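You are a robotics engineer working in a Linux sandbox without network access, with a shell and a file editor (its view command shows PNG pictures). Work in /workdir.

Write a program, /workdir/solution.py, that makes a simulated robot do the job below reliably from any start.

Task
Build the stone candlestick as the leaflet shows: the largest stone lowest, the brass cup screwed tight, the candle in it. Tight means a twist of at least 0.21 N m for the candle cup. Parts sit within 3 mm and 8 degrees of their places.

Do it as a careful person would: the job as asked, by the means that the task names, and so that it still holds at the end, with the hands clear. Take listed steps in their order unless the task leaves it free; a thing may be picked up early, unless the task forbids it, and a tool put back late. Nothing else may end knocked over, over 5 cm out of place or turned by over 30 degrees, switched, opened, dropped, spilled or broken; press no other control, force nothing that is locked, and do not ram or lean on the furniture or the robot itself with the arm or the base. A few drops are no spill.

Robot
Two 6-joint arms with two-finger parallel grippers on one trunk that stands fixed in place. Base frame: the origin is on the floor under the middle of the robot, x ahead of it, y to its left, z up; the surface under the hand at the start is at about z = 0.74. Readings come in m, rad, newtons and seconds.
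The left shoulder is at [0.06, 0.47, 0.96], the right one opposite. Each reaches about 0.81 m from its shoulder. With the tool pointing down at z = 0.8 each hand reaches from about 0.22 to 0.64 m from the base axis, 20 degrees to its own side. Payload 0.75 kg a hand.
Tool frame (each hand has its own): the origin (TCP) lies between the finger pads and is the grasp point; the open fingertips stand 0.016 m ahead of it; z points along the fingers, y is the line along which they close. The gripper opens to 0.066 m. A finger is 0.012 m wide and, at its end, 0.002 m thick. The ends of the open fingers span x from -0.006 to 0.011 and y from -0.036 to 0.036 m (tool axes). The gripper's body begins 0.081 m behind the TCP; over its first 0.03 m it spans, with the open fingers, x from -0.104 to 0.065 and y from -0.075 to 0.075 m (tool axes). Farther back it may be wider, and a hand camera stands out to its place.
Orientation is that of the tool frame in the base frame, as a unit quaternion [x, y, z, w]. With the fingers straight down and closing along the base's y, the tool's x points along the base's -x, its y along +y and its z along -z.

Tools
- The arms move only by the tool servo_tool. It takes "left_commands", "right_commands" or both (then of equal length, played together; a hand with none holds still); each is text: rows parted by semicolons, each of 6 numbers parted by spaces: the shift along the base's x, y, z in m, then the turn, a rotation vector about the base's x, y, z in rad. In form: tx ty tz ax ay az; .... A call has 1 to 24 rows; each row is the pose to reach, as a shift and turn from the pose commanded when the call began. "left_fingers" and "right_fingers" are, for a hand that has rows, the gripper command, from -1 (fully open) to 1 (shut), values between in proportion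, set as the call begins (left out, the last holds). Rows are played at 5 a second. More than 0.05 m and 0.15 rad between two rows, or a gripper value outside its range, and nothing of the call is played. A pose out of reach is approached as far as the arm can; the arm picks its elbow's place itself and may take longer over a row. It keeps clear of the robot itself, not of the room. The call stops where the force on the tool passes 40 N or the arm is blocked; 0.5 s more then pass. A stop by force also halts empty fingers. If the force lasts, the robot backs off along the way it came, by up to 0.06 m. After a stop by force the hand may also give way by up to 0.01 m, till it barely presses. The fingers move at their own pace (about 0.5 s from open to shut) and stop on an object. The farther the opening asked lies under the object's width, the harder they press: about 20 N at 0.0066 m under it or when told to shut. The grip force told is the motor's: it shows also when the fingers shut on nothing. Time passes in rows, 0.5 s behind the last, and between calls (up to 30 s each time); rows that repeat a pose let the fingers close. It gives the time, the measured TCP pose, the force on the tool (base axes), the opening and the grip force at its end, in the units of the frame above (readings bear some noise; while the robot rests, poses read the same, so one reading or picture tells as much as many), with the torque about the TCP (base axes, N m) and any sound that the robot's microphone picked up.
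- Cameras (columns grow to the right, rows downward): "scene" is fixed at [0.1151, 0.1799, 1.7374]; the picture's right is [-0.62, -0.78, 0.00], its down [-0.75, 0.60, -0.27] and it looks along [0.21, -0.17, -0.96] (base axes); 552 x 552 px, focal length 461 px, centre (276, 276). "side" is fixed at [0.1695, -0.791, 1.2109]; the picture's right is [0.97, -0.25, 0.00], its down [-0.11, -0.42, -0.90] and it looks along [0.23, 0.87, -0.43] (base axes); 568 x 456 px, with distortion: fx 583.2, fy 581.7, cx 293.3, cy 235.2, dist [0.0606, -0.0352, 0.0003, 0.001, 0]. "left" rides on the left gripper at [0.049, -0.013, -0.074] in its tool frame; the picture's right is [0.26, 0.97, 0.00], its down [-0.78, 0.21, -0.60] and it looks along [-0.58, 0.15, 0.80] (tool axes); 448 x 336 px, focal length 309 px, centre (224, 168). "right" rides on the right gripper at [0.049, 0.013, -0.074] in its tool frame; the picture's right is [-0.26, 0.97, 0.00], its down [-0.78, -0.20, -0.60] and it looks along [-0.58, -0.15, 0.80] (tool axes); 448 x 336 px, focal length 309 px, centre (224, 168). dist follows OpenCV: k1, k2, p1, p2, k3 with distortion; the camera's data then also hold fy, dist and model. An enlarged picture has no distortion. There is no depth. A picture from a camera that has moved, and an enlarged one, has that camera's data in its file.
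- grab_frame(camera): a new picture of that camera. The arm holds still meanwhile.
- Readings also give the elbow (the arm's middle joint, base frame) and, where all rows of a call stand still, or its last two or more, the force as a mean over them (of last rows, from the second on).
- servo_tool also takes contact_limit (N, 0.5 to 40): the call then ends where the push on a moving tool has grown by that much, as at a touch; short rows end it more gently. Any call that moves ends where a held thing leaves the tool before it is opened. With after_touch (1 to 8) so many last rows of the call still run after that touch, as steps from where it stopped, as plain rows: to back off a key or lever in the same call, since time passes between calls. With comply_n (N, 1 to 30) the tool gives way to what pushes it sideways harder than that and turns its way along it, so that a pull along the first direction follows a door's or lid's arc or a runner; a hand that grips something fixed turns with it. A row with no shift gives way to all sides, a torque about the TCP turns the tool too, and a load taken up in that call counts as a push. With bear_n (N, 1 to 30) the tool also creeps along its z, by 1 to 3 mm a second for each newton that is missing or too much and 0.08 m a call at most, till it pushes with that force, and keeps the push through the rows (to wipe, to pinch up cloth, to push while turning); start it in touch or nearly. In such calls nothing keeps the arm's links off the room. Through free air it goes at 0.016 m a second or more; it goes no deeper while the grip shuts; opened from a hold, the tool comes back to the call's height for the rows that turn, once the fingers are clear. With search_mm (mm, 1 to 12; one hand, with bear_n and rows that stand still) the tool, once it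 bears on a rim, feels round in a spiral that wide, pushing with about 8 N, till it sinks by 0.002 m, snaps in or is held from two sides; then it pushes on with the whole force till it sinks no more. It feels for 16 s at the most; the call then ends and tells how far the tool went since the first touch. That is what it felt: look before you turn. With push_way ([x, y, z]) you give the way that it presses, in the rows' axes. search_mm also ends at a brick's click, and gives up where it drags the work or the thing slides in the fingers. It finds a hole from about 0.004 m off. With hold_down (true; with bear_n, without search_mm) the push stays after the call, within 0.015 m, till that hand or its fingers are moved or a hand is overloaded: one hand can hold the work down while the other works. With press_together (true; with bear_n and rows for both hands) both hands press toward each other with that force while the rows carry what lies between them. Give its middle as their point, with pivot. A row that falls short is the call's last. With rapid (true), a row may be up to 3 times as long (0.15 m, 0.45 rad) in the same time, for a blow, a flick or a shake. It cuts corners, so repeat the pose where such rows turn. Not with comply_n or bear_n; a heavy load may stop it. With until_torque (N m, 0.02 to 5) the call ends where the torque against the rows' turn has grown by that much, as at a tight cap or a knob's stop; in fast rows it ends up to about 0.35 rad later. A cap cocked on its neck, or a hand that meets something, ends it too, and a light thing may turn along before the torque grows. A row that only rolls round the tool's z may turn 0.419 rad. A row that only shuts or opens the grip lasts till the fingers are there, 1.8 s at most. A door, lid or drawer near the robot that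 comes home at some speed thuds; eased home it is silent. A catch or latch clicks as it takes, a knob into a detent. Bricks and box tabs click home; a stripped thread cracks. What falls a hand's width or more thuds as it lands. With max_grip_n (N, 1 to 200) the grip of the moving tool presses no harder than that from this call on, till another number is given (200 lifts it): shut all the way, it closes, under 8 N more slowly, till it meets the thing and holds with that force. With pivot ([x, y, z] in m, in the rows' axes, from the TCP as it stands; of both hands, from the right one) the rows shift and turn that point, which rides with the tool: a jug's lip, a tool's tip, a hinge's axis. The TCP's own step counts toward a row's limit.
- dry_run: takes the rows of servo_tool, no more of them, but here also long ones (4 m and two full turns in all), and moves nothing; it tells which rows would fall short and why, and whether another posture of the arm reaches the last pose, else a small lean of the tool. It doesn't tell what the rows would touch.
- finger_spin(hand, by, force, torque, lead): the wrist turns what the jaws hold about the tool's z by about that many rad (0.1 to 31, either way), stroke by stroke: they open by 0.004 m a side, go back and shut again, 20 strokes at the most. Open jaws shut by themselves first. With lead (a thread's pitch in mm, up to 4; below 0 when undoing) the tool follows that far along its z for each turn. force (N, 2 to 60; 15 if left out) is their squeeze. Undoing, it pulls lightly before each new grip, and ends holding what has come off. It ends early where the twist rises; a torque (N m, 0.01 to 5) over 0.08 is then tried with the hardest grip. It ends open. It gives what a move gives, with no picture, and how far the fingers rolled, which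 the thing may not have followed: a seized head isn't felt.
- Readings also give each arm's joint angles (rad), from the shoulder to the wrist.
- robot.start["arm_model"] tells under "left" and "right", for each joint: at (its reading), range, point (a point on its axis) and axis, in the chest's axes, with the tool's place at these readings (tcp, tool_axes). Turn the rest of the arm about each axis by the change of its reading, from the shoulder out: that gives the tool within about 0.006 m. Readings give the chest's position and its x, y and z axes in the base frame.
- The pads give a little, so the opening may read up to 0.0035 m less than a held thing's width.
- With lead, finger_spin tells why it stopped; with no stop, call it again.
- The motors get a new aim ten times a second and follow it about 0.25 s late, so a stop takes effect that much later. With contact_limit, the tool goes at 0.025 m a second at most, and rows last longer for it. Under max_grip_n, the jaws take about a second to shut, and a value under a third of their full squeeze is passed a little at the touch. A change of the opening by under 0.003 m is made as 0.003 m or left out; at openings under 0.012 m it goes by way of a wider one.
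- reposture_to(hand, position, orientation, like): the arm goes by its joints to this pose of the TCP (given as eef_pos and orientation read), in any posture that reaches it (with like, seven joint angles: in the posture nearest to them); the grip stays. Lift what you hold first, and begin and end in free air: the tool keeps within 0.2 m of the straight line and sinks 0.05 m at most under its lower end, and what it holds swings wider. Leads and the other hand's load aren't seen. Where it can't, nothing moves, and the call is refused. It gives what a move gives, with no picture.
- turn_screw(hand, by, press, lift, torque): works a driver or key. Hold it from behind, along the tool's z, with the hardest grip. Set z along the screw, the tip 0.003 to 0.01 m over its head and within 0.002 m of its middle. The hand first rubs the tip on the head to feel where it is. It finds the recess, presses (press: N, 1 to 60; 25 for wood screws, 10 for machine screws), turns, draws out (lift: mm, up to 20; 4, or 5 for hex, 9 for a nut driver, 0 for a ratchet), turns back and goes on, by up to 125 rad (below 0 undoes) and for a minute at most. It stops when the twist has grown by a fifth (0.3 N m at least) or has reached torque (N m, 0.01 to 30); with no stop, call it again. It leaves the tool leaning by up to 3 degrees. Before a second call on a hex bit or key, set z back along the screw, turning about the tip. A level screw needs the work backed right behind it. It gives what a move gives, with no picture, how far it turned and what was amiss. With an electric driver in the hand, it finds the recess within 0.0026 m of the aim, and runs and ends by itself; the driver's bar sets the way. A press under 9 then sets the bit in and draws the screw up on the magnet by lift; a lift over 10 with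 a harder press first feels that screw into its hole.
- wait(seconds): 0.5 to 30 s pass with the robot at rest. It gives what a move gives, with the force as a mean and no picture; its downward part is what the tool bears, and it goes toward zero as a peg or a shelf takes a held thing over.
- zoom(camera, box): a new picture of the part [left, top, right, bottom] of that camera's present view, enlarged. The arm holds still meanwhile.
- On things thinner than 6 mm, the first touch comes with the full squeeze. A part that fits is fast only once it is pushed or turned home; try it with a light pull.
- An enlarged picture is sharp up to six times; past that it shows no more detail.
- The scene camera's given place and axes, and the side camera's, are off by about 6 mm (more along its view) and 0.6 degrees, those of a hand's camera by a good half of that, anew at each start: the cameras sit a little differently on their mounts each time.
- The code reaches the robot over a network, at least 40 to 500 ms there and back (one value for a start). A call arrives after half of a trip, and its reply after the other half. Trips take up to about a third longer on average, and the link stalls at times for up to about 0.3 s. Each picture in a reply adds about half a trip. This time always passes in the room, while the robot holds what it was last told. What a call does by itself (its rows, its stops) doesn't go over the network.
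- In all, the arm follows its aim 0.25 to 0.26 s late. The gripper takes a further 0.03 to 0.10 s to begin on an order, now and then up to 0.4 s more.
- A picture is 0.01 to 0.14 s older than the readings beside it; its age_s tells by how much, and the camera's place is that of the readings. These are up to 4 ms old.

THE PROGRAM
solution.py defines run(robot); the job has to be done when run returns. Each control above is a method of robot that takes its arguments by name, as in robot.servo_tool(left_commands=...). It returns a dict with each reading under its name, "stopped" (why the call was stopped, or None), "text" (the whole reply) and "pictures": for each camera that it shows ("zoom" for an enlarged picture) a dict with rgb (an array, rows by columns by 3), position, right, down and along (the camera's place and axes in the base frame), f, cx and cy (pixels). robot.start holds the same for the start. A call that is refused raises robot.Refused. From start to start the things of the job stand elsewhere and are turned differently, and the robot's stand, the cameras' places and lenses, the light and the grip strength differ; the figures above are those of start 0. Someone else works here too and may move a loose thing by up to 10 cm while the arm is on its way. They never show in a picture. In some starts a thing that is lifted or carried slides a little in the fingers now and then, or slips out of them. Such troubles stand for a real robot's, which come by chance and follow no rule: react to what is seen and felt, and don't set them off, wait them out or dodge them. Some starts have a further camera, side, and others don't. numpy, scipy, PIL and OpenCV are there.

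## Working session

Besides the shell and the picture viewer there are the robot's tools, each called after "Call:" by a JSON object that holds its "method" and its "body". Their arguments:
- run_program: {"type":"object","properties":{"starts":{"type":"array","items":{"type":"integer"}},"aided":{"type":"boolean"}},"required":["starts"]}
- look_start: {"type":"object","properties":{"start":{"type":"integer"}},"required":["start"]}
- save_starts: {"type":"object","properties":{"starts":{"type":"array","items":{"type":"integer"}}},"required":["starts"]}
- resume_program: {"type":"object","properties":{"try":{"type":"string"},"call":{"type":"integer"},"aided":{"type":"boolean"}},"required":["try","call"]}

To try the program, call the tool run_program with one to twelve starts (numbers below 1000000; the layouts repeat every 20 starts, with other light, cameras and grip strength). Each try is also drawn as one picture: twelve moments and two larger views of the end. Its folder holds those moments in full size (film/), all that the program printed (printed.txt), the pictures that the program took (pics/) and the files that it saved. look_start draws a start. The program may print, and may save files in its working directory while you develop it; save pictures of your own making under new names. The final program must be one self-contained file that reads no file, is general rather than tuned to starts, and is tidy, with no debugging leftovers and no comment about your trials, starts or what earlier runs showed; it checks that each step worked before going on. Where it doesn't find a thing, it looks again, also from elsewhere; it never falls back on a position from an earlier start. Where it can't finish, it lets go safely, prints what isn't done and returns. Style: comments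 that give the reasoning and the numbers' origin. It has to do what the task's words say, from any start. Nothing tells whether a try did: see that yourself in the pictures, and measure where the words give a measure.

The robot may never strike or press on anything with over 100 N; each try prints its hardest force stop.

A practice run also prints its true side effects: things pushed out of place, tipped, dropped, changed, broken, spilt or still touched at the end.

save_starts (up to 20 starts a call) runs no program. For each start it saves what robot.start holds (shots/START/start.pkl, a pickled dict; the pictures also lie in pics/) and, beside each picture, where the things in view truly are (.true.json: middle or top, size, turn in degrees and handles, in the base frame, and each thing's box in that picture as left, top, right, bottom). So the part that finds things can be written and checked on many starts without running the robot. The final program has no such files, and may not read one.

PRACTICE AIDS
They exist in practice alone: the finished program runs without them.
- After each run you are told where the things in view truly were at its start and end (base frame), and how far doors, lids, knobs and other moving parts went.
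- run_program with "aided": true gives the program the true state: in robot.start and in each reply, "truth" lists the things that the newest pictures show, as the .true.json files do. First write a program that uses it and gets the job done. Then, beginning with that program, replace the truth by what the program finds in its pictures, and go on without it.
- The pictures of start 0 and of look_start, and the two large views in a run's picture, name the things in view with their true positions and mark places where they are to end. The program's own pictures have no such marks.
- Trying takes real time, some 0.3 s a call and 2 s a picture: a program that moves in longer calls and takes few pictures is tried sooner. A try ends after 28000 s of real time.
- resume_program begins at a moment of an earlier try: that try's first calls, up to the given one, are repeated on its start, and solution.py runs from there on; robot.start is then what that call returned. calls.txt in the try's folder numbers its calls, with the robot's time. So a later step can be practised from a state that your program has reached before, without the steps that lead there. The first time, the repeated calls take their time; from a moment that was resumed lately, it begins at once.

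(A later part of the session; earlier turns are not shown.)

```bash
cd /workdir; ls -R runs/002_start10 | head -60; head -c 2500 runs/002_start10/printed.txt; cat runs/002_start10/calls.txt | cut -c1-200; python3 - <<'E'
from PIL import Image
import glob
fs=sorted(glob.glob('runs/002_start10/pics/*zoom*.png'))
print(fs)
W=Image.new('RGB',(1656,1104))
for i,f in enumerate(fs[1:7]): W.paste(Image.open(f),((i%3)*552,(i//3)*552))
W.save('/tmp/a.png')
E
```

```text
runs/002_start10:
calls.txt
film
film.png
pics
printed.txt
solution.py

runs/002_start10/film:
00_0s.png
01_0s.png
02_0s.png
03_0s.png
04_0s.png
05_0s.png
06_5s.png
07_5s.png
08_5s.png
09_5s.png
10_5s.png
11_5s.png

runs/002_start10/pics:
000_left.json
000_left.png
000_right.json
000_right.png
000_scene.json
000_scene.png
000_side.json
000_side.png
002_zoom.json
002_zoom.png
003_zoom.json
003_zoom.png
004_zoom.json
004_zoom.png
005_zoom.json
005_zoom.png
006_zoom.json
006_zoom.png
007_zoom.json
007_zoom.png
008_zoom.json
008_zoom.png
009_zoom.json
009_zoom.png
010_left.json
010_left.png
011_zoom.json
011_zoom.png
time_s: 2.2
left_eef_pos: [0.2771, 0.3467, 1.0694]
left_orientation: [0.002, 1.0, 0.001, -0.003]
left_contact_force: [7.8, -4.1, 3.0]
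left_ft_torque: [-0.08, -0.25, 0.06]
left_finger_gap: 0.0661
left_gripper_force: 0.2
left_joint angles: [0.515, -0.356, 0.0, 1.902, 0.002, 1.602, 0.511]
left_elbow: [0.017, 0.4937, 1.2621]
right_eef_pos: [0.2775, -0.5375, 1.0853]
right_orientation: [-0.003, 1.0, 0.005, -0.011]
right_contact_force: [1.0, -0.7, -5.9]
right_ft_torque: [-0.15, -0.24, -0.01]
right_finger_gap: 0.0661
right_gripper_force: 0.0
right_joint angles: [-0.304, -0.414, 0.0, 1.895, 0.003, 1.684, -0.307]
right_elbow: [-0.0029, -0.45, 1.2592]
left joints allow a turn about the tool's z of: [3.491, -2.443]
right joints allow a turn about the tool's z of: [3.316, -2.618]
chest position: [0.0, -0.0001, 0.9602]
chest axes: [[1.0, 0.0, 0.0], [0.0, 1.0, 0.0], [0.0, 0.0, 1.0]]
dict_keys([])
1.0362370014190674 2.12 times; it has an f, cx and cy of its own {'position': array([-0.1185, -0.007 ,  2.0662]), 'right': array([ 0.0178, -0.9998,  0.    ]), 'down': array([-0.9247, -0.0164, -0.3803]), 'along': array([ 0.3803,  0.0068, -0.9248]), 'f': 1609.9, 'cx': 150.7, 'cy': 586.0, 'age_s': 0.112} (552, 552, 3) ['stopped', 'text', '2.12 times; it has an f, cx and cy of its own', 'truth', 'pictures']
0.6898288726806641 4.25 times; it has an f, cx and cy of its own {'position': array([-0.1185, -0.007 ,  2.0662]), 'right': array([ 0.0178, -0.9998,  0.    ]), 'down': array([-0.9247, -0.0164, -0.3803]), 'along': array([ 0.3803,  0.0068, -0.9248]), 'f': 3219.9, 'cx': 259.0, 'cy': 1129.5, 'age_s': 0.093} (552, 552, 3) ['stopped', 'text', '4.25 times; it has an f, cx and cy of its own', 'truth', 'pictures']
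0.7958235740661621 4.25 times; it has an f, cx and cy of its own {'position': array([-0.1185, -0.007 ,  2.0662]), 'right': array([ 0.0178, -0.9998,  0.    ]), 'down': array([-0.9247, -0.0164, -0.3803]), 'along': array([ 0.3803,  0.0068, -0.9248]), 'f': 3219.9, 'cx': -250.5, 'cy': 1044.6, 'age_s': 0.116} (552, 552, 3) ['stopped', 'text', '4.25 times; it has an f, cx and cy of its own', 'truth', 'pictures']
0.7628650665283203 4.25 times; it has an f, cx and cy of its own {'position': array([-0.1185, -0.007 ,  2.0662]), 'right': array([ 0.0178, -0.9998,  0.    ]), 'down': array([-0.9247, -0.0164, -0.3803]), 'along': array([ 0.3803,  0.0068, -0.9248]), 'f': 3219.9, 'cx': 301.5, 'cy': 811.0, 'age_s': 0.087} (552, 552, 3) ['stopped', 'text', '4.25 times; it has an f, cx and cy of its o1 2.2 s servo_tool
2 2.4 s zoom
3 2.7 s zoom
4 3.0 s zoom
5 3.3 s zoom
6 3.5 s zoom
7 3.8 s zoom
8 4.1 s zoom
9 4.3 s zoom
10 4.6 s grab_frame
11 4.9 s zoom
['runs/002_start10/pics/002_zoom.png', 'runs/002_start10/pics/003_zoom.png', 'runs/002_start10/pics/004_zoom.png', 'runs/002_start10/pics/005_zoom.png', 'runs/002_start10/pics/006_zoom.png', 'runs/002_start10/pics/007_zoom.png', 'runs/002_start10/pics/008_zoom.png', 'runs/002_start10/pics/009_zoom.png', 'runs/002_start10/pics/011_zoom.png']
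```

View /tmp/a.png

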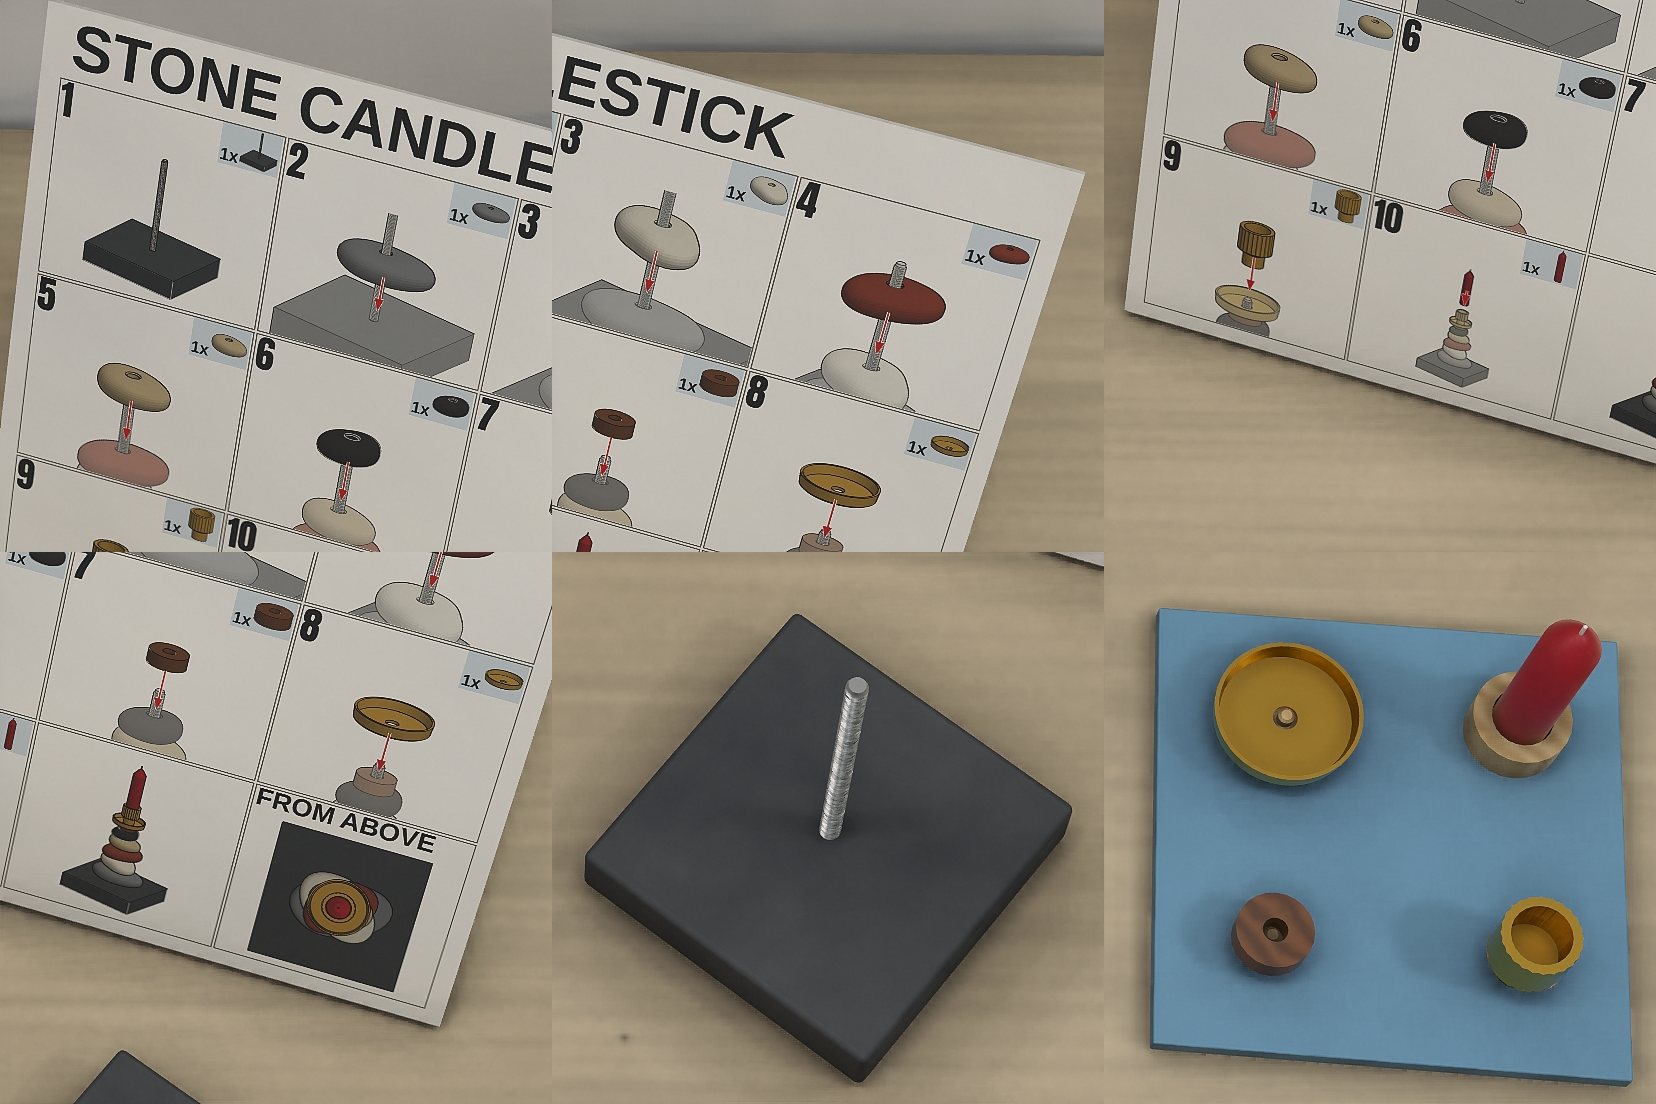

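View /workdir/runs/002_start10/film.png

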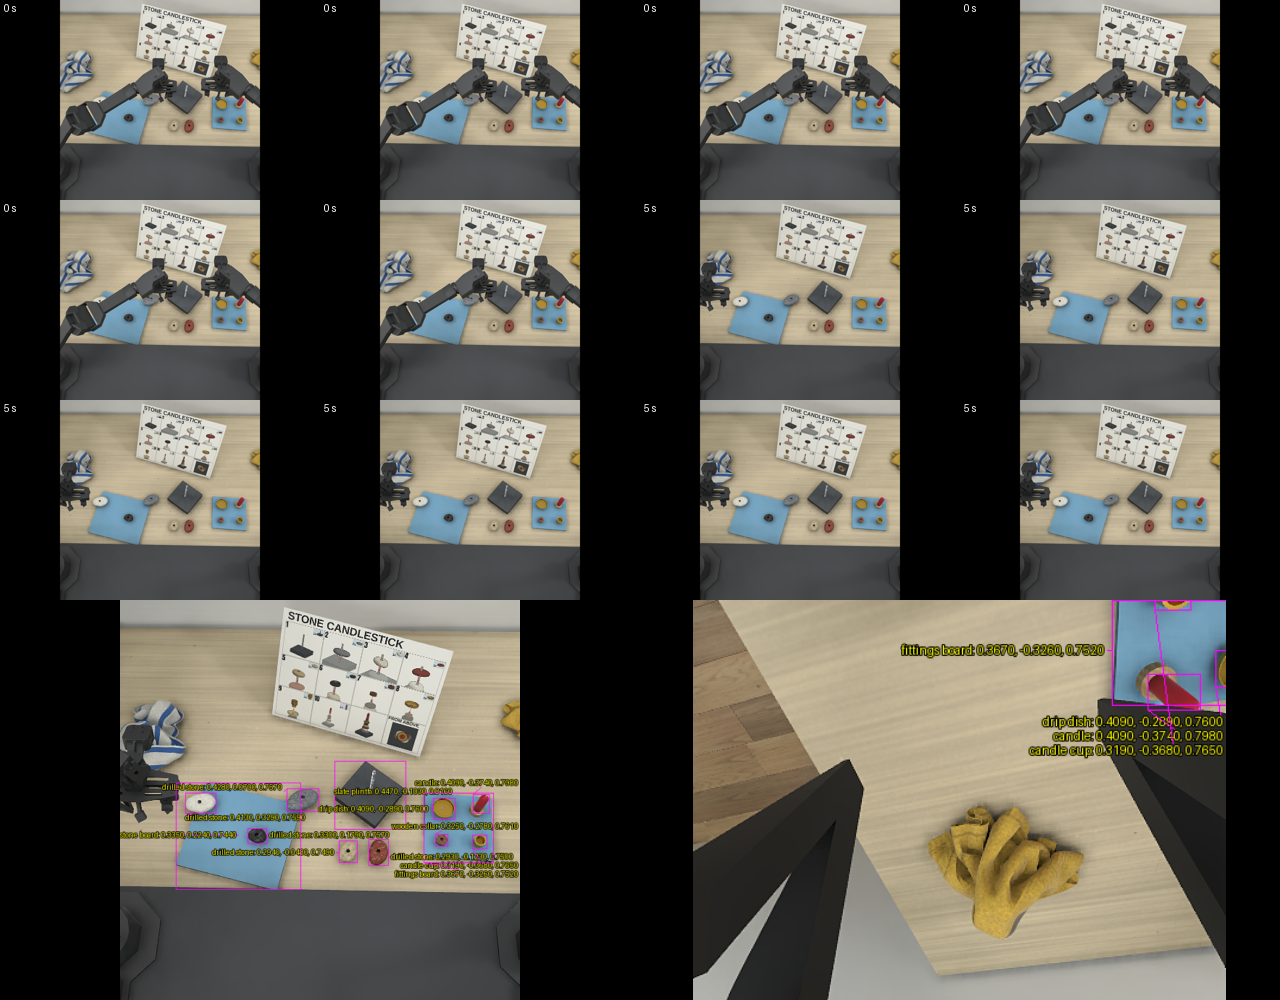

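View /workdir/runs/002_start10/pics/009_zoom.png

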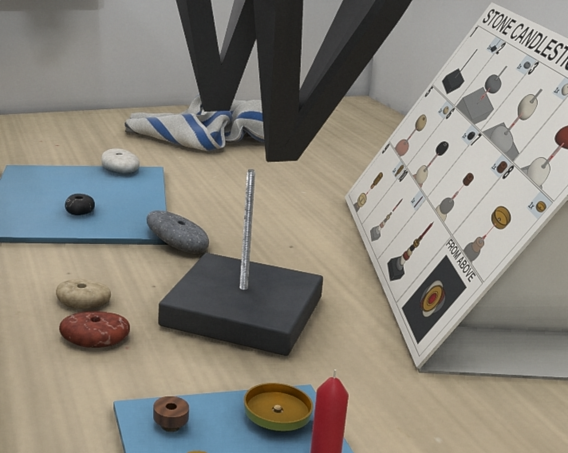

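```bash
mkdir -p /workdir/dev && cd /workdir && cat > dev/lib0.py <<'E'
import numpy as np, pickle, time
from scipy.spatial.transform import Rotation as Rot
def rv(v): return Rot.from_rotvec(v).as_matrix()
def log(R): return Rot.from_matrix(R).as_rotvec()
DOWN=np.diag([-1.,1,-1])
def down(yaw,pitch=0.): return rv([0,0,yaw])@rv([0,-pitch,0])@DOWN
J=[0,1,3,4,5,6]
class Kin:
    def __init__(s,m,chest=np.array([0,0,0.96])):
        s.at=np.array(m['at'])[J]; s.pt=np.array(m['point'])[J]+chest; s.ax=np.array(m['axis'])[J]; s.ax/=np.linalg.norm(s.ax,axis=1)[:,None]
        s.rng=np.array(m['range'])[J]; s.p=np.array(m['tcp'])+chest; s.R=Rot.from_matrix(np.array(m['tool_axes']).T).as_matrix()
    def fk(s,q,jac=False):
        R=np.eye(3); t=np.zeros(3); A=[];P=[]
        for i in range(6):
            A.append(R@s.ax[i]); P.append(R@s.pt[i]+t)
            r=rv(s.ax[i]*(q[i]-s.at[i])); t=t+R@(s.pt[i]-r@s.pt[i]); R=R@r
        p=R@s.p+t; R=R@s.R
        if jac:
            A=np.array(A);P=np.array(P)
            return p,R,np.vstack([np.cross(A,p-P).T,A.T])
        return p,R
    def ik(s,p,R,q):
        q=np.array(q,float)
        for _ in range(50):
            p0,R0,Jm=s.fk(q,True); e=np.r_[p-p0,log(R@R0.T)]
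            if np.abs(e).max()<1e-6: break
            d=np.linalg.solve(Jm.T@Jm+1e-5*np.eye(6),Jm.T@e); q+=d*min(1,0.4/np.abs(d).max())
        return q,np.abs(e).max()
class Hand:
    def __init__(s,robot,side,LOG):
        s.robot=robot; s.side=side; s.LOG=LOG; s.kin=Kin(robot.start['arm_model'][side]); s.read(robot.start); s.cp=s.p.copy(); s.cR=s.R.copy()
    def read(s,r):
        k=s.side+'_'; s.r=r
        s.p=np.array(r[k+'eef_pos']); s.R=Rot.from_quat(r[k+'orientation']).as_matrix(); s.q=np.array(r[k+'joint angles'])[J]
        s.F=np.array(r[k+'contact_force']); s.T=np.array(r[k+'ft_torque']); s.gap=r[k+'finger_gap']
    def move(s,dp,dr=(0,0,0),fingers=None,n=None,hold=0,**kw):
        dp=np.array(dp,float);dr=np.array(dr,float)
        n=n or int(max(1,np.ceil(np.linalg.norm(dp)/0.035),np.ceil(np.linalg.norm(dr)/0.14)))
        if n+hold>24:
            s.move(dp/2,dr/2,fingers,**kw); return s.move(dp/2,dr/2,fingers,hold=hold,**kw)
        rows=[np.r_[dp,dr]*(i+1)/n for i in range(n)]; rows+=[rows[-1]]*hold
        a={s.side+'_commands':';'.join(' '.join(f'{x:.5f}' for x in r) for r in rows)}
        if fingers is not None: a[s.side+'_fingers']=fingers
        r=s.robot.servo_tool(**a,**kw); s.read(r); s.cp=s.cp+dp; s.cR=rv(dr)@s.cR
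        s.LOG.append(dict(kind='move',side=s.side,cp=s.cp.copy(),cR=s.cR.copy(),p=s.p,R=s.R,q=s.q,F=s.F,T=s.T,gap=s.gap,stopped=r['stopped'],text=r['text']))
        if r['stopped']: print('STOPPED',r['stopped'])
        return r
    def cmd(s,p,R,**kw): return s.move(np.array(p)-s.cp,log(R@s.cR.T),**kw)
    def goto(s,p,R,it=2,**kw):
        for i in range(it): r=s.move(np.array(p)-s.p,log(R@s.R.T),**kw)
        return r
    def shot(s,tag,zoom=None,at=None):
        if zoom:
            u,v=at or (224,168); w,h=224/zoom,168/zoom
            u=np.clip(u,w,448-w);v=np.clip(v,h,336-h)
            r=s.robot.zoom(camera=s.side,box=[float(u-w),float(v-h),float(u+w),float(v+h)]); pic=r['pictures']['zoom']
        else:
            r=s.robot.grab_frame(camera=s.side); pic=r['pictures'][s.side]
        s.LOG.append(dict(kind='pic',tag=tag,side=s.side,pic=pic,p=s.p,R=s.R,q=s.q,F=s.F,T=s.T,gap=s.gap,truth=r.get('truth'),cp=s.cp.copy(),cR=s.cR.copy()))
        return pic
def things(t):
    t=t['things'] if isinstance(t,dict) and 'things' in t else t
    return t
E
cat > solution.py <<'E'
import sys; sys.path.insert(0,'/workdir/dev')
from lib0 import *
import cv2
def run(robot):
    LOG=[]; L=Hand(robot,'left',LOG); Rr=Hand(robot,'right',LOG)
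    print(repr(robot.start['truth'])[:300])
    # leaflet
    L.goto([0.3,0.3,1.05],down(0))
    Rr.goto([0.52,-0.16,0.96],down(-0.2,0.1))
    pic=Rr.shot('leaf')
    for at in [(224,168),(224,240),(150,168),(300,168),(224,90)]: Rr.shot('leafz',3,at)
    Rr.goto([0.35,-0.3,1.0],down(0))
    # left gripper seen by the right camera
    L.goto([0.45,0.05,0.98],down(0))
    Rr.goto([0.45,-0.2,1.0],down(np.pi/2,0.9))
    Rr.shot('grip'); Rr.shot('grip',2,(224,200))
    L.goto([0.45,0.05,0.98],down(-np.pi/2))
    Rr.shot('grip'); 
    L.goto([0.45,0.05,0.98],down(-np.pi/4))
    Rr.shot('grip'); 
    L.goto([0.45,0.05,0.98],down(np.pi/2))
    Rr.shot('grip'); 
    L.goto([0.45,0.0,1.0],down(-np.pi/2,1.1))
    Rr.shot('grip'); 
    pickle.dump(LOG,open('log.pkl','wb'))
    for e in LOG:
        if e['kind']=='move': print(e['side'],np.round((e['cp']-e['p'])*1000,1),np.round(np.degrees(log(e['cR']@e['R'].T)),2),e['F'],e['q'])
E
```

```text
(no output)
```

Call:
{"method": "run_program", "body": {"starts": [10], "aided": true}}

```text
start 10: the program ran to its end; ended at 33 s after 30 calls; force stops 0; side effects: none; picture: runs/003_start10/film.png
truly, at the start (base frame, m): slate plinth middle [0.447, -0.103, 0.816], turned -128.0 degrees; drilled stone middle [0.428, 0.07, 0.757], turned 122.0 degrees; drilled stone middle [0.413, 0.329, 0.759], turned 98.0 degrees; drilled stone middle [0.293, -0.123, 0.75], turned 168.0 degrees; drilled stone middle [0.294, -0.048, 0.749], turned -24.0 degrees; drilled stone middle [0.33, 0.179, 0.757], turned 77.0 degrees; wooden collar middle [0.325, -0.278, 0.761], turned 86.0 degrees; drip dish middle [0.409, -0.289, 0.76], turned 86.0 degrees; candle middle [0.409, -0.374, 0.798], turned 86.0 degrees; candle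 cup middle [0.319, -0.368, 0.765], turned 86.0 degrees; fittings board middle [0.367, -0.326, 0.752], turned -94.0 degrees; stone board middle [0.335, 0.224, 0.744], turned -103.0 degrees; leaflet middle [0.716, -0.066, 0.873], turned -107.0 degrees
truly, at the end (base frame, m): slate plinth middle [0.447, -0.103, 0.816], turned -128.0 degrees; drilled stone middle [0.428, 0.07, 0.757], turned 122.0 degrees; drilled stone middle [0.413, 0.329, 0.759], turned 98.0 degrees; drilled stone middle [0.293, -0.123, 0.75], turned 168.0 degrees; drilled stone middle [0.294, -0.048, 0.749], turned -24.0 degrees; drilled stone middle [0.33, 0.179, 0.757], turned 77.0 degrees; wooden collar middle [0.325, -0.278, 0.761], turned 86.0 degrees; drip dish middle [0.409, -0.289, 0.76], turned 86.0 degrees; candle middle [0.409, -0.374, 0.798], turned 86.0 degrees; candle cup middle [0.319, -0.368, 0.765], turned 86.0 degrees; fittings board middle [0.367, -0.326, 0.752], turned -94.0 degrees; leaflet middle [0.716, -0.066, 0.873], turned -107.0 degrees; stone board middle [0.335, 0.224, 0.744], turned -103.0 degrees
[{'name': 'slate plinth', 'centre': [0.447, -0.103, 0.816], 'size': [0.13, 0.13, 0.152], 'yaw': -128.0, 'tilt': 0, 'foot_top_z': [0.74, 0.892]}, {'name': 'drilled stone', 'centre': [0.428, 0.07, 0.757], 'size': [0.086, 0.055, 0.024], 'yaw': 122.0, 'tilt': 16, 'foot_top_z': [0.732, 0.782]}, {'name': 
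left [-3.   5.  -3.8] [ 0.11 -0.34 -0.11] [ 8.4 -5.8  2.3] [ 0.621 -0.195  1.806  0.005  1.534  0.623]
left [-1.4  3.3 -4.9] [ 0.23 -0.69  0.11] [ 8.  -6.3  4.4] [ 0.613 -0.22   1.84   0.005  1.524  0.607]
right [ 2.1 -0.3 -0.5] [-0.21  0.05 -0.32] [-16.1 -11.8  -4.4] [ 0.621  0.7    0.843 -0.07   1.527  0.815]
right [1.9 0.2 0.5] [-0.06  0.29 -0.52] [-18.9 -12.8  -5.1] [ 0.62   0.71   0.831 -0.077  1.532  0.817]
right [-4.7 -2.3  4.4] [ 0.06 -0.29  0.19] [10.4  5.8  1.1] [ 0.525 -0.023  1.813  0.002  1.363  0.538]
right [-3.9 -1.5  3.9] [ 0.06 -0.52  0.3 ] [10.   6.2  0.9] [ 0.527 -0.058  1.84   0.003  1.363  0.527]
left [ 0.6 -1.8 -6.5] [1.03 0.46 0.01] [-7.2  7.8 -1.5] [ 0.82   0.953  0.29  -0.003  1.874  0.82 ]
left [ 2.9 -6.8 -5.3] [ 1.61  1.26 -0.12] [-6.1  6.6 -1.4] [ 0.82   0.972  0.264 -0.003  1.888  0.82 ]
right [2.7 1.3 0. ] [-0.1  -1.22 -0.26] [-11.4  -2.2  -1. ] [ 0.276  0.223  1.735  0.997  1.143 -1.721]
right [ 2.3  1.8 -1.5] [-0.54 -1.55 -0.69] [-11.6  -4.3  -1.2] [ 0.278  0.243  1.714  0.995  1.134 -1.724]
left [  5.9 -10.9   6.7] [  1.77  -0.82 -64.11] [ 2.1 -1.7 -0.8] [0.82  1.018 0.213 0.002 1.918 0.368]
left [ 10.8 -16.   14.7] [   0.41   -2.83 -111.9 ] [-2.8  3.1 -1.8] [0.819 0.99  0.251 0.009 1.908 0.086]
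left [ 14.9 -20.7  23.1] [   1.22   -3.32 -114.7 ] [ 0.6 -1.9 -0.9] [0.819 1.011 0.211 0.012 1.925 0.084]
left [ 18.8 -25.4  33.1] [   1.77   -3.54 -117.15] [ 1.6 -1.8 -1. ] [0.819 1.012 0.215 0.012 1.922 0.079]
left [ 22.2 -31.5  38.4] [  2.43   2.96 -19.13] [ 1.7 -1.1 -1.2] [ 0.824  1.005  0.213 -0.012  1.925  0.679]
left [ 27.1 -38.4  39.6] [-2.41  3.73 56.12] [ 2.2 -0.9  1.1] [ 0.827  0.986  0.236 -0.019  1.922  1.075]
left [ 29.4 -39.4  36.7] [ 4.93 48.92 25.68] [-11.4   7.5  -0.2] [ 0.641  0.532  1.356  1.206  0.887 -1.578]
left [ 28.9 -38.5  34.4] [ 4.66 49.31 25.96] [-1.   0.1  2.8] [ 0.641  0.539  1.354  1.23   0.878 -1.62 ]
```

```bash
cd /workdir; ls runs/003_start10 | head; cat > dev/mont.py <<'E'
import sys,pickle,numpy as np,cv2
def mont(ims,cols,out,scale=1.0):
    ims=[cv2.resize(i,None,fx=scale,fy=scale,interpolation=cv2.INTER_AREA if scale<1 else cv2.INTER_CUBIC) if scale!=1 else i for i in ims]
    ims=[np.dstack([i]*3) if i.ndim==2 else i for i in ims]
    h=max(i.shape[0] for i in ims);w=max(i.shape[1] for i in ims)
    W=np.zeros((h*((len(ims)+cols-1)//cols),w*cols,3),np.uint8)
    for k,i in enumerate(ims): W[(k//cols)*h:(k//cols)*h+i.shape[0],(k%cols)*w:(k%cols)*w+i.shape[1]]=i
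    cv2.imwrite(out,W[...,::-1])
if __name__=='__main__':
    L=[e for e in pickle.load(open(sys.argv[1],'rb')) if e['kind']=='pic']
    idx=eval(sys.argv[2]) if len(sys.argv)>2 else range(len(L))
    mont([L[i]['pic']['rgb'] for i in idx],int(sys.argv[3]) if len(sys.argv)>3 else 4,'/tmp/a.png',float(sys.argv[4]) if len(sys.argv)>4 else 1)
E
python3 dev/mont.py runs/003_start10/log.pkl
```

```text
calls.txt
film
film.png
log.pkl
pics
printed.txt
solution.py
```

View /tmp/a.png

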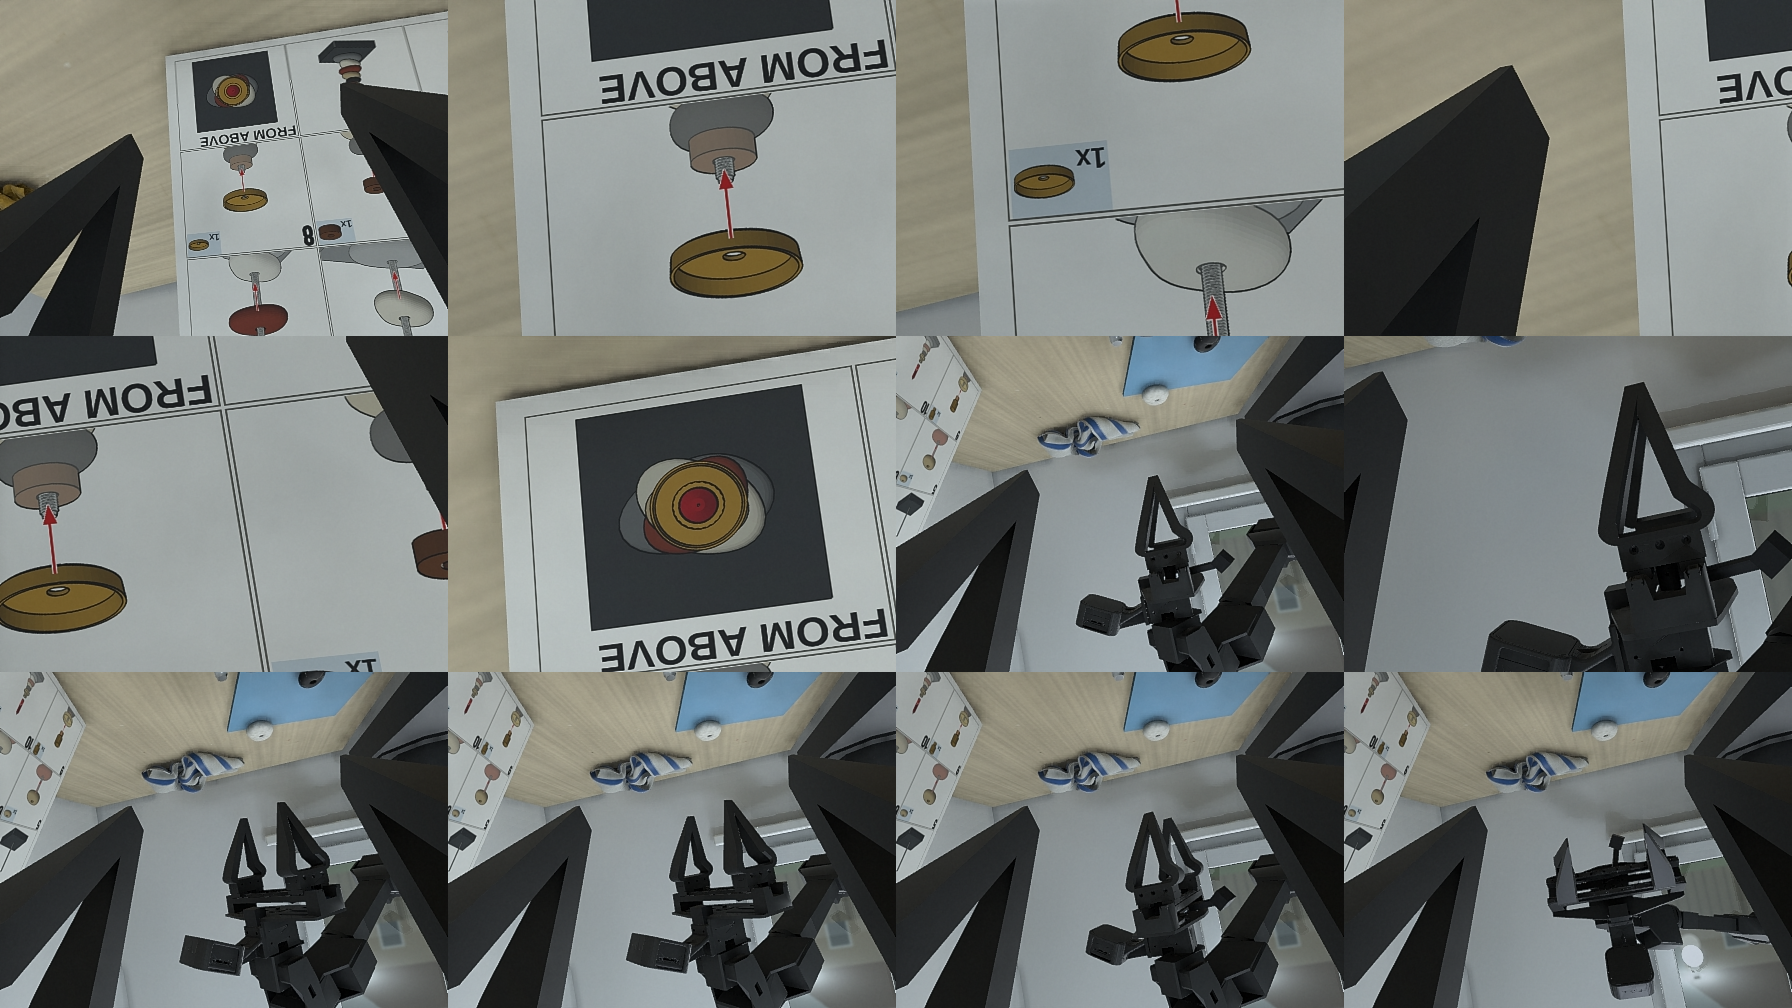

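```bash
cd /workdir; cat >> dev/lib0.py <<'E'
def camR(pic): return np.array([pic['right'],pic['down'],pic['along']]).T
def proj(pic,P):
    c=(np.asarray(P,float)-pic['position'])@camR(pic)
    return np.stack([pic['cx']+pic['f']*c[...,0]/c[...,2],pic['cy']+pic['f']*c[...,1]/c[...,2]],-1)
def ray(pic,uv):
    uv=np.asarray(uv,float); d=np.stack([(uv[...,0]-pic['cx'])/pic['f'],(uv[...,1]-pic['cy'])/pic['f'],np.ones(uv.shape[:-1])],-1)@camR(pic).T
    return d/np.linalg.norm(d,axis=-1,keepdims=True)
E
python3 - <<'E'
import sys; sys.path.insert(0,'dev')
from lib0 import *; import cv2
from mont import mont
A=pickle.load(open('runs/003_start10/log.pkl','rb'))
L=[e for e in A if e['kind']=='pic']
i=A.index(L[6]) if False else [k for k,e in enumerate(A) if e is L[6]][0]
lm=[e for e in A[:i] if e['kind']=='move' and e['side']=='left'][-1]
pic=L[6]['pic']
xs=np.arange(-0.17,0.13,0.0004); zs=np.arange(-0.26,0.06,0.0004)
X,Z=np.meshgrid(xs,zs); P=lm['p']+X[...,None]*lm['R'][:,0]+Z[...,None]*lm['R'][:,2]
uv=proj(pic,P).astype(np.float32)-0.5
im=cv2.remap(pic['rgb'],uv[...,0],uv[...,1],cv2.INTER_CUBIC)
im=(255*(im/255.)**0.6).astype(np.uint8)
for k in range(0,800,25): 
    im[k,::3]=(255,0,0) if k%125 else (0,255,0)
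    if k<im.shape[1]: im[::3,k]=(255,0,0) if k%125 else (0,255,0)
p=L[5]['pic']['rgb']
H=cv2.getPerspectiveTransform(np.float32([[385,262],[143,294],[128,84],[355,48]]),np.float32([[0,0],[780,0],[780,780],[0,780]]))
w=cv2.warpPerspective(p,H,(780,780),flags=cv2.INTER_CUBIC)
w=(255*(w/255.)**0.7).astype(np.uint8)
cv2.imwrite('/tmp/above.png',w[...,::-1])
mont([im,w],2,'/tmp/a.png')
E
```

```text
(no output)
```

View /tmp/a.png

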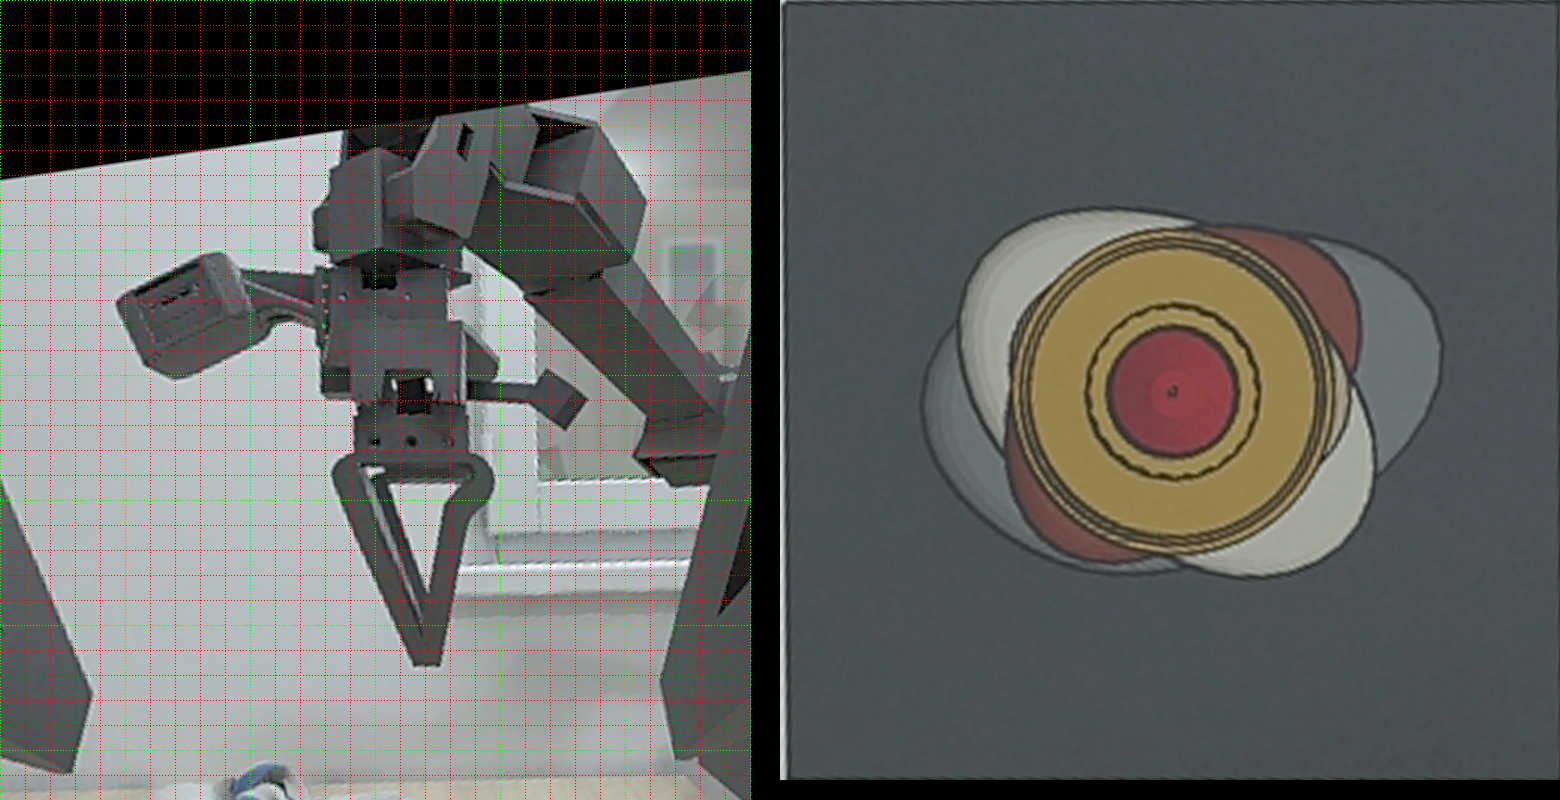

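```bash
cd /workdir
cat > solution.py <<'E'
import sys; sys.path.insert(0,'/workdir/dev')
from lib0 import *
def look(H,target,dist,R,it=1):
    # put target on the camera axis at dist
    s=1 if H.side=='left' else -1
    al=np.array([-0.578,0.151*s,0.802]); c=np.array([0.049,-0.013*s,-0.074])
    H.goto(np.array(target)-R@(c+al*dist),R,it=it)
def run(robot):
    LOG=[]; L=Hand(robot,'left',LOG); Rr=Hand(robot,'right',LOG)
    T={}
    for t in robot.start['truth']: T[t['name']+str(t['size'][0])]=t
    L.goto([0.3,0.3,1.05],down(0))
    pl=np.array([0.447,-0.103,0.79])
    for H,yaws,pitches,dist in ((Rr,[0.75,0.75-0.8,0.75+0.8,0.75+1.5,0.75-1.5],[0,0.4],0.27),(L,[-0.97,-0.5,-1.4],[0.3,0.6],0.3)):
        for pi in pitches:
            for y in yaws:
                H.goto(H.p+[0,0,0.03],H.R,it=1)
                look(H,pl,dist+0.1*pi,down(y,pi)); H.shot('plinth')
        look(H,pl,dist,down(yaws[0],pitches[0]))
        for ax in range(3):
            for st in [1,1,1,1,1,1,-1,-1,-1,-1,-1,-1,-1,-1,1,1]:
                d=np.zeros(3); d[ax]=0.002*st; H.move(d); H.shot('hyst')
        H.goto([0.3,0.3*(1 if H is L else -1),1.05],down(0))
    for k,t in T.items():
        if t['name'] in('leaflet','stone board','fittings board','slate plinth'): continue
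        c=np.array(t['centre']); H=L if c[1]>-0.06 else Rr
        sh=np.array([0.06,0.47 if H is L else -0.47]); az=np.arctan2(*(c[:2]-sh)[::-1])
        for pi,d in((-0.3,0.2),(0.5,0.26)):
            if pi<0 and np.linalg.norm(c[:2]-sh)>0.48: pi=0
            H.goto([H.p[0],H.p[1],0.97],H.R,it=1)
            look(H,c,d+(0.06 if H is Rr else 0),down(az,pi)); H.shot('part '+k); H.shot('partz '+k,2.5)
        H.goto([H.p[0],H.p[1],0.97],H.R,it=1)
        H.goto([0.3,0.3*(1 if H is L else -1),1.0],down(0),it=1)
    pickle.dump(LOG,open('log.pkl','wb'))
E
```

```text
(no output)
```

Call:
{"method": "run_program", "body": {"starts": [10], "aided": true}}

```text
start 10: the program ran to its end; ended at 284 s after 338 calls; force stops 0; side effects: none; picture: runs/004_start10/film.png
truly, at the start (base frame, m): slate plinth middle [0.447, -0.103, 0.816], turned -128.0 degrees; drilled stone middle [0.428, 0.07, 0.757], turned 122.0 degrees; drilled stone middle [0.413, 0.329, 0.759], turned 98.0 degrees; drilled stone middle [0.293, -0.123, 0.75], turned 168.0 degrees; drilled stone middle [0.294, -0.048, 0.749], turned -24.0 degrees; drilled stone middle [0.33, 0.179, 0.757], turned 77.0 degrees; wooden collar middle [0.325, -0.278, 0.761], turned 86.0 degrees; drip dish middle [0.409, -0.289, 0.76], turned 86.0 degrees; candle middle [0.409, -0.374, 0.798], turned 86.0 degrees; candle cup middle [0.319, -0.368, 0.765], turned 86.0 degrees; fittings board middle [0.367, -0.326, 0.752], turned -94.0 degrees; stone board middle [0.335, 0.224, 0.744], turned -103.0 degrees; leaflet middle [0.716, -0.066, 0.873], turned -107.0 degrees
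truly, at the end (base frame, m): slate plinth middle [0.447, -0.103, 0.816], turned -128.0 degrees; drilled stone middle [0.428, 0.07, 0.757], turned 122.0 degrees; drilled stone middle [0.413, 0.329, 0.759], turned 98.0 degrees; drilled stone middle [0.293, -0.123, 0.75], turned 168.0 degrees; drilled stone middle [0.294, -0.048, 0.749], turned -24.0 degrees; drilled stone middle [0.33, 0.179, 0.757], turned 77.0 degrees; wooden collar middle [0.325, -0.278, 0.761], turned 86.0 degrees; drip dish middle [0.409, -0.289, 0.76], turned 86.0 degrees; candle middle [0.409, -0.374, 0.798], turned 86.0 degrees; candle cup middle [0.319, -0.368, 0.765], turned 86.0 degrees; fittings board middle [0.367, -0.326, 0.752], turned -94.0 degrees; stone board middle [0.335, 0.224, 0.744], turned -103.0 degrees; towel middle [0.602, 0.491, 0.761], its own corners [[0.707, 0.514, 0.758], [0.707, 0.43, 0.749], [0.558, 0.519, 0.742], [0.51, 0.624, 0.743]], 26% lying open
```

```bash
cd /workdir; python3 - <<'E'
import sys; sys.path.insert(0,'dev')
from lib0 import *; import cv2
from mont import mont
A=pickle.load(open('runs/004_start10/log.pkl','rb'))
L=[e for e in A if e['kind']=='pic']
def lab(e):
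    im=e['pic']['rgb'].copy()
    return im
mont([lab(e) for e in L if e['tag'].startswith('partz')],4,'/tmp/a.png')
ims=[]
for e in L:
    if e['tag']=='plinth':
        im=lab(e)
        for p in ([0.447,-0.103,0.892],[0.447,-0.103,0.764]): cv2.circle(im,tuple(int(x) for x in proj(e['pic'],p)),3,(255,0,0),-1)
        ims.append(im)
mont(ims,4,'/tmp/b.png',0.75)
E
```

```text
(no output)
```

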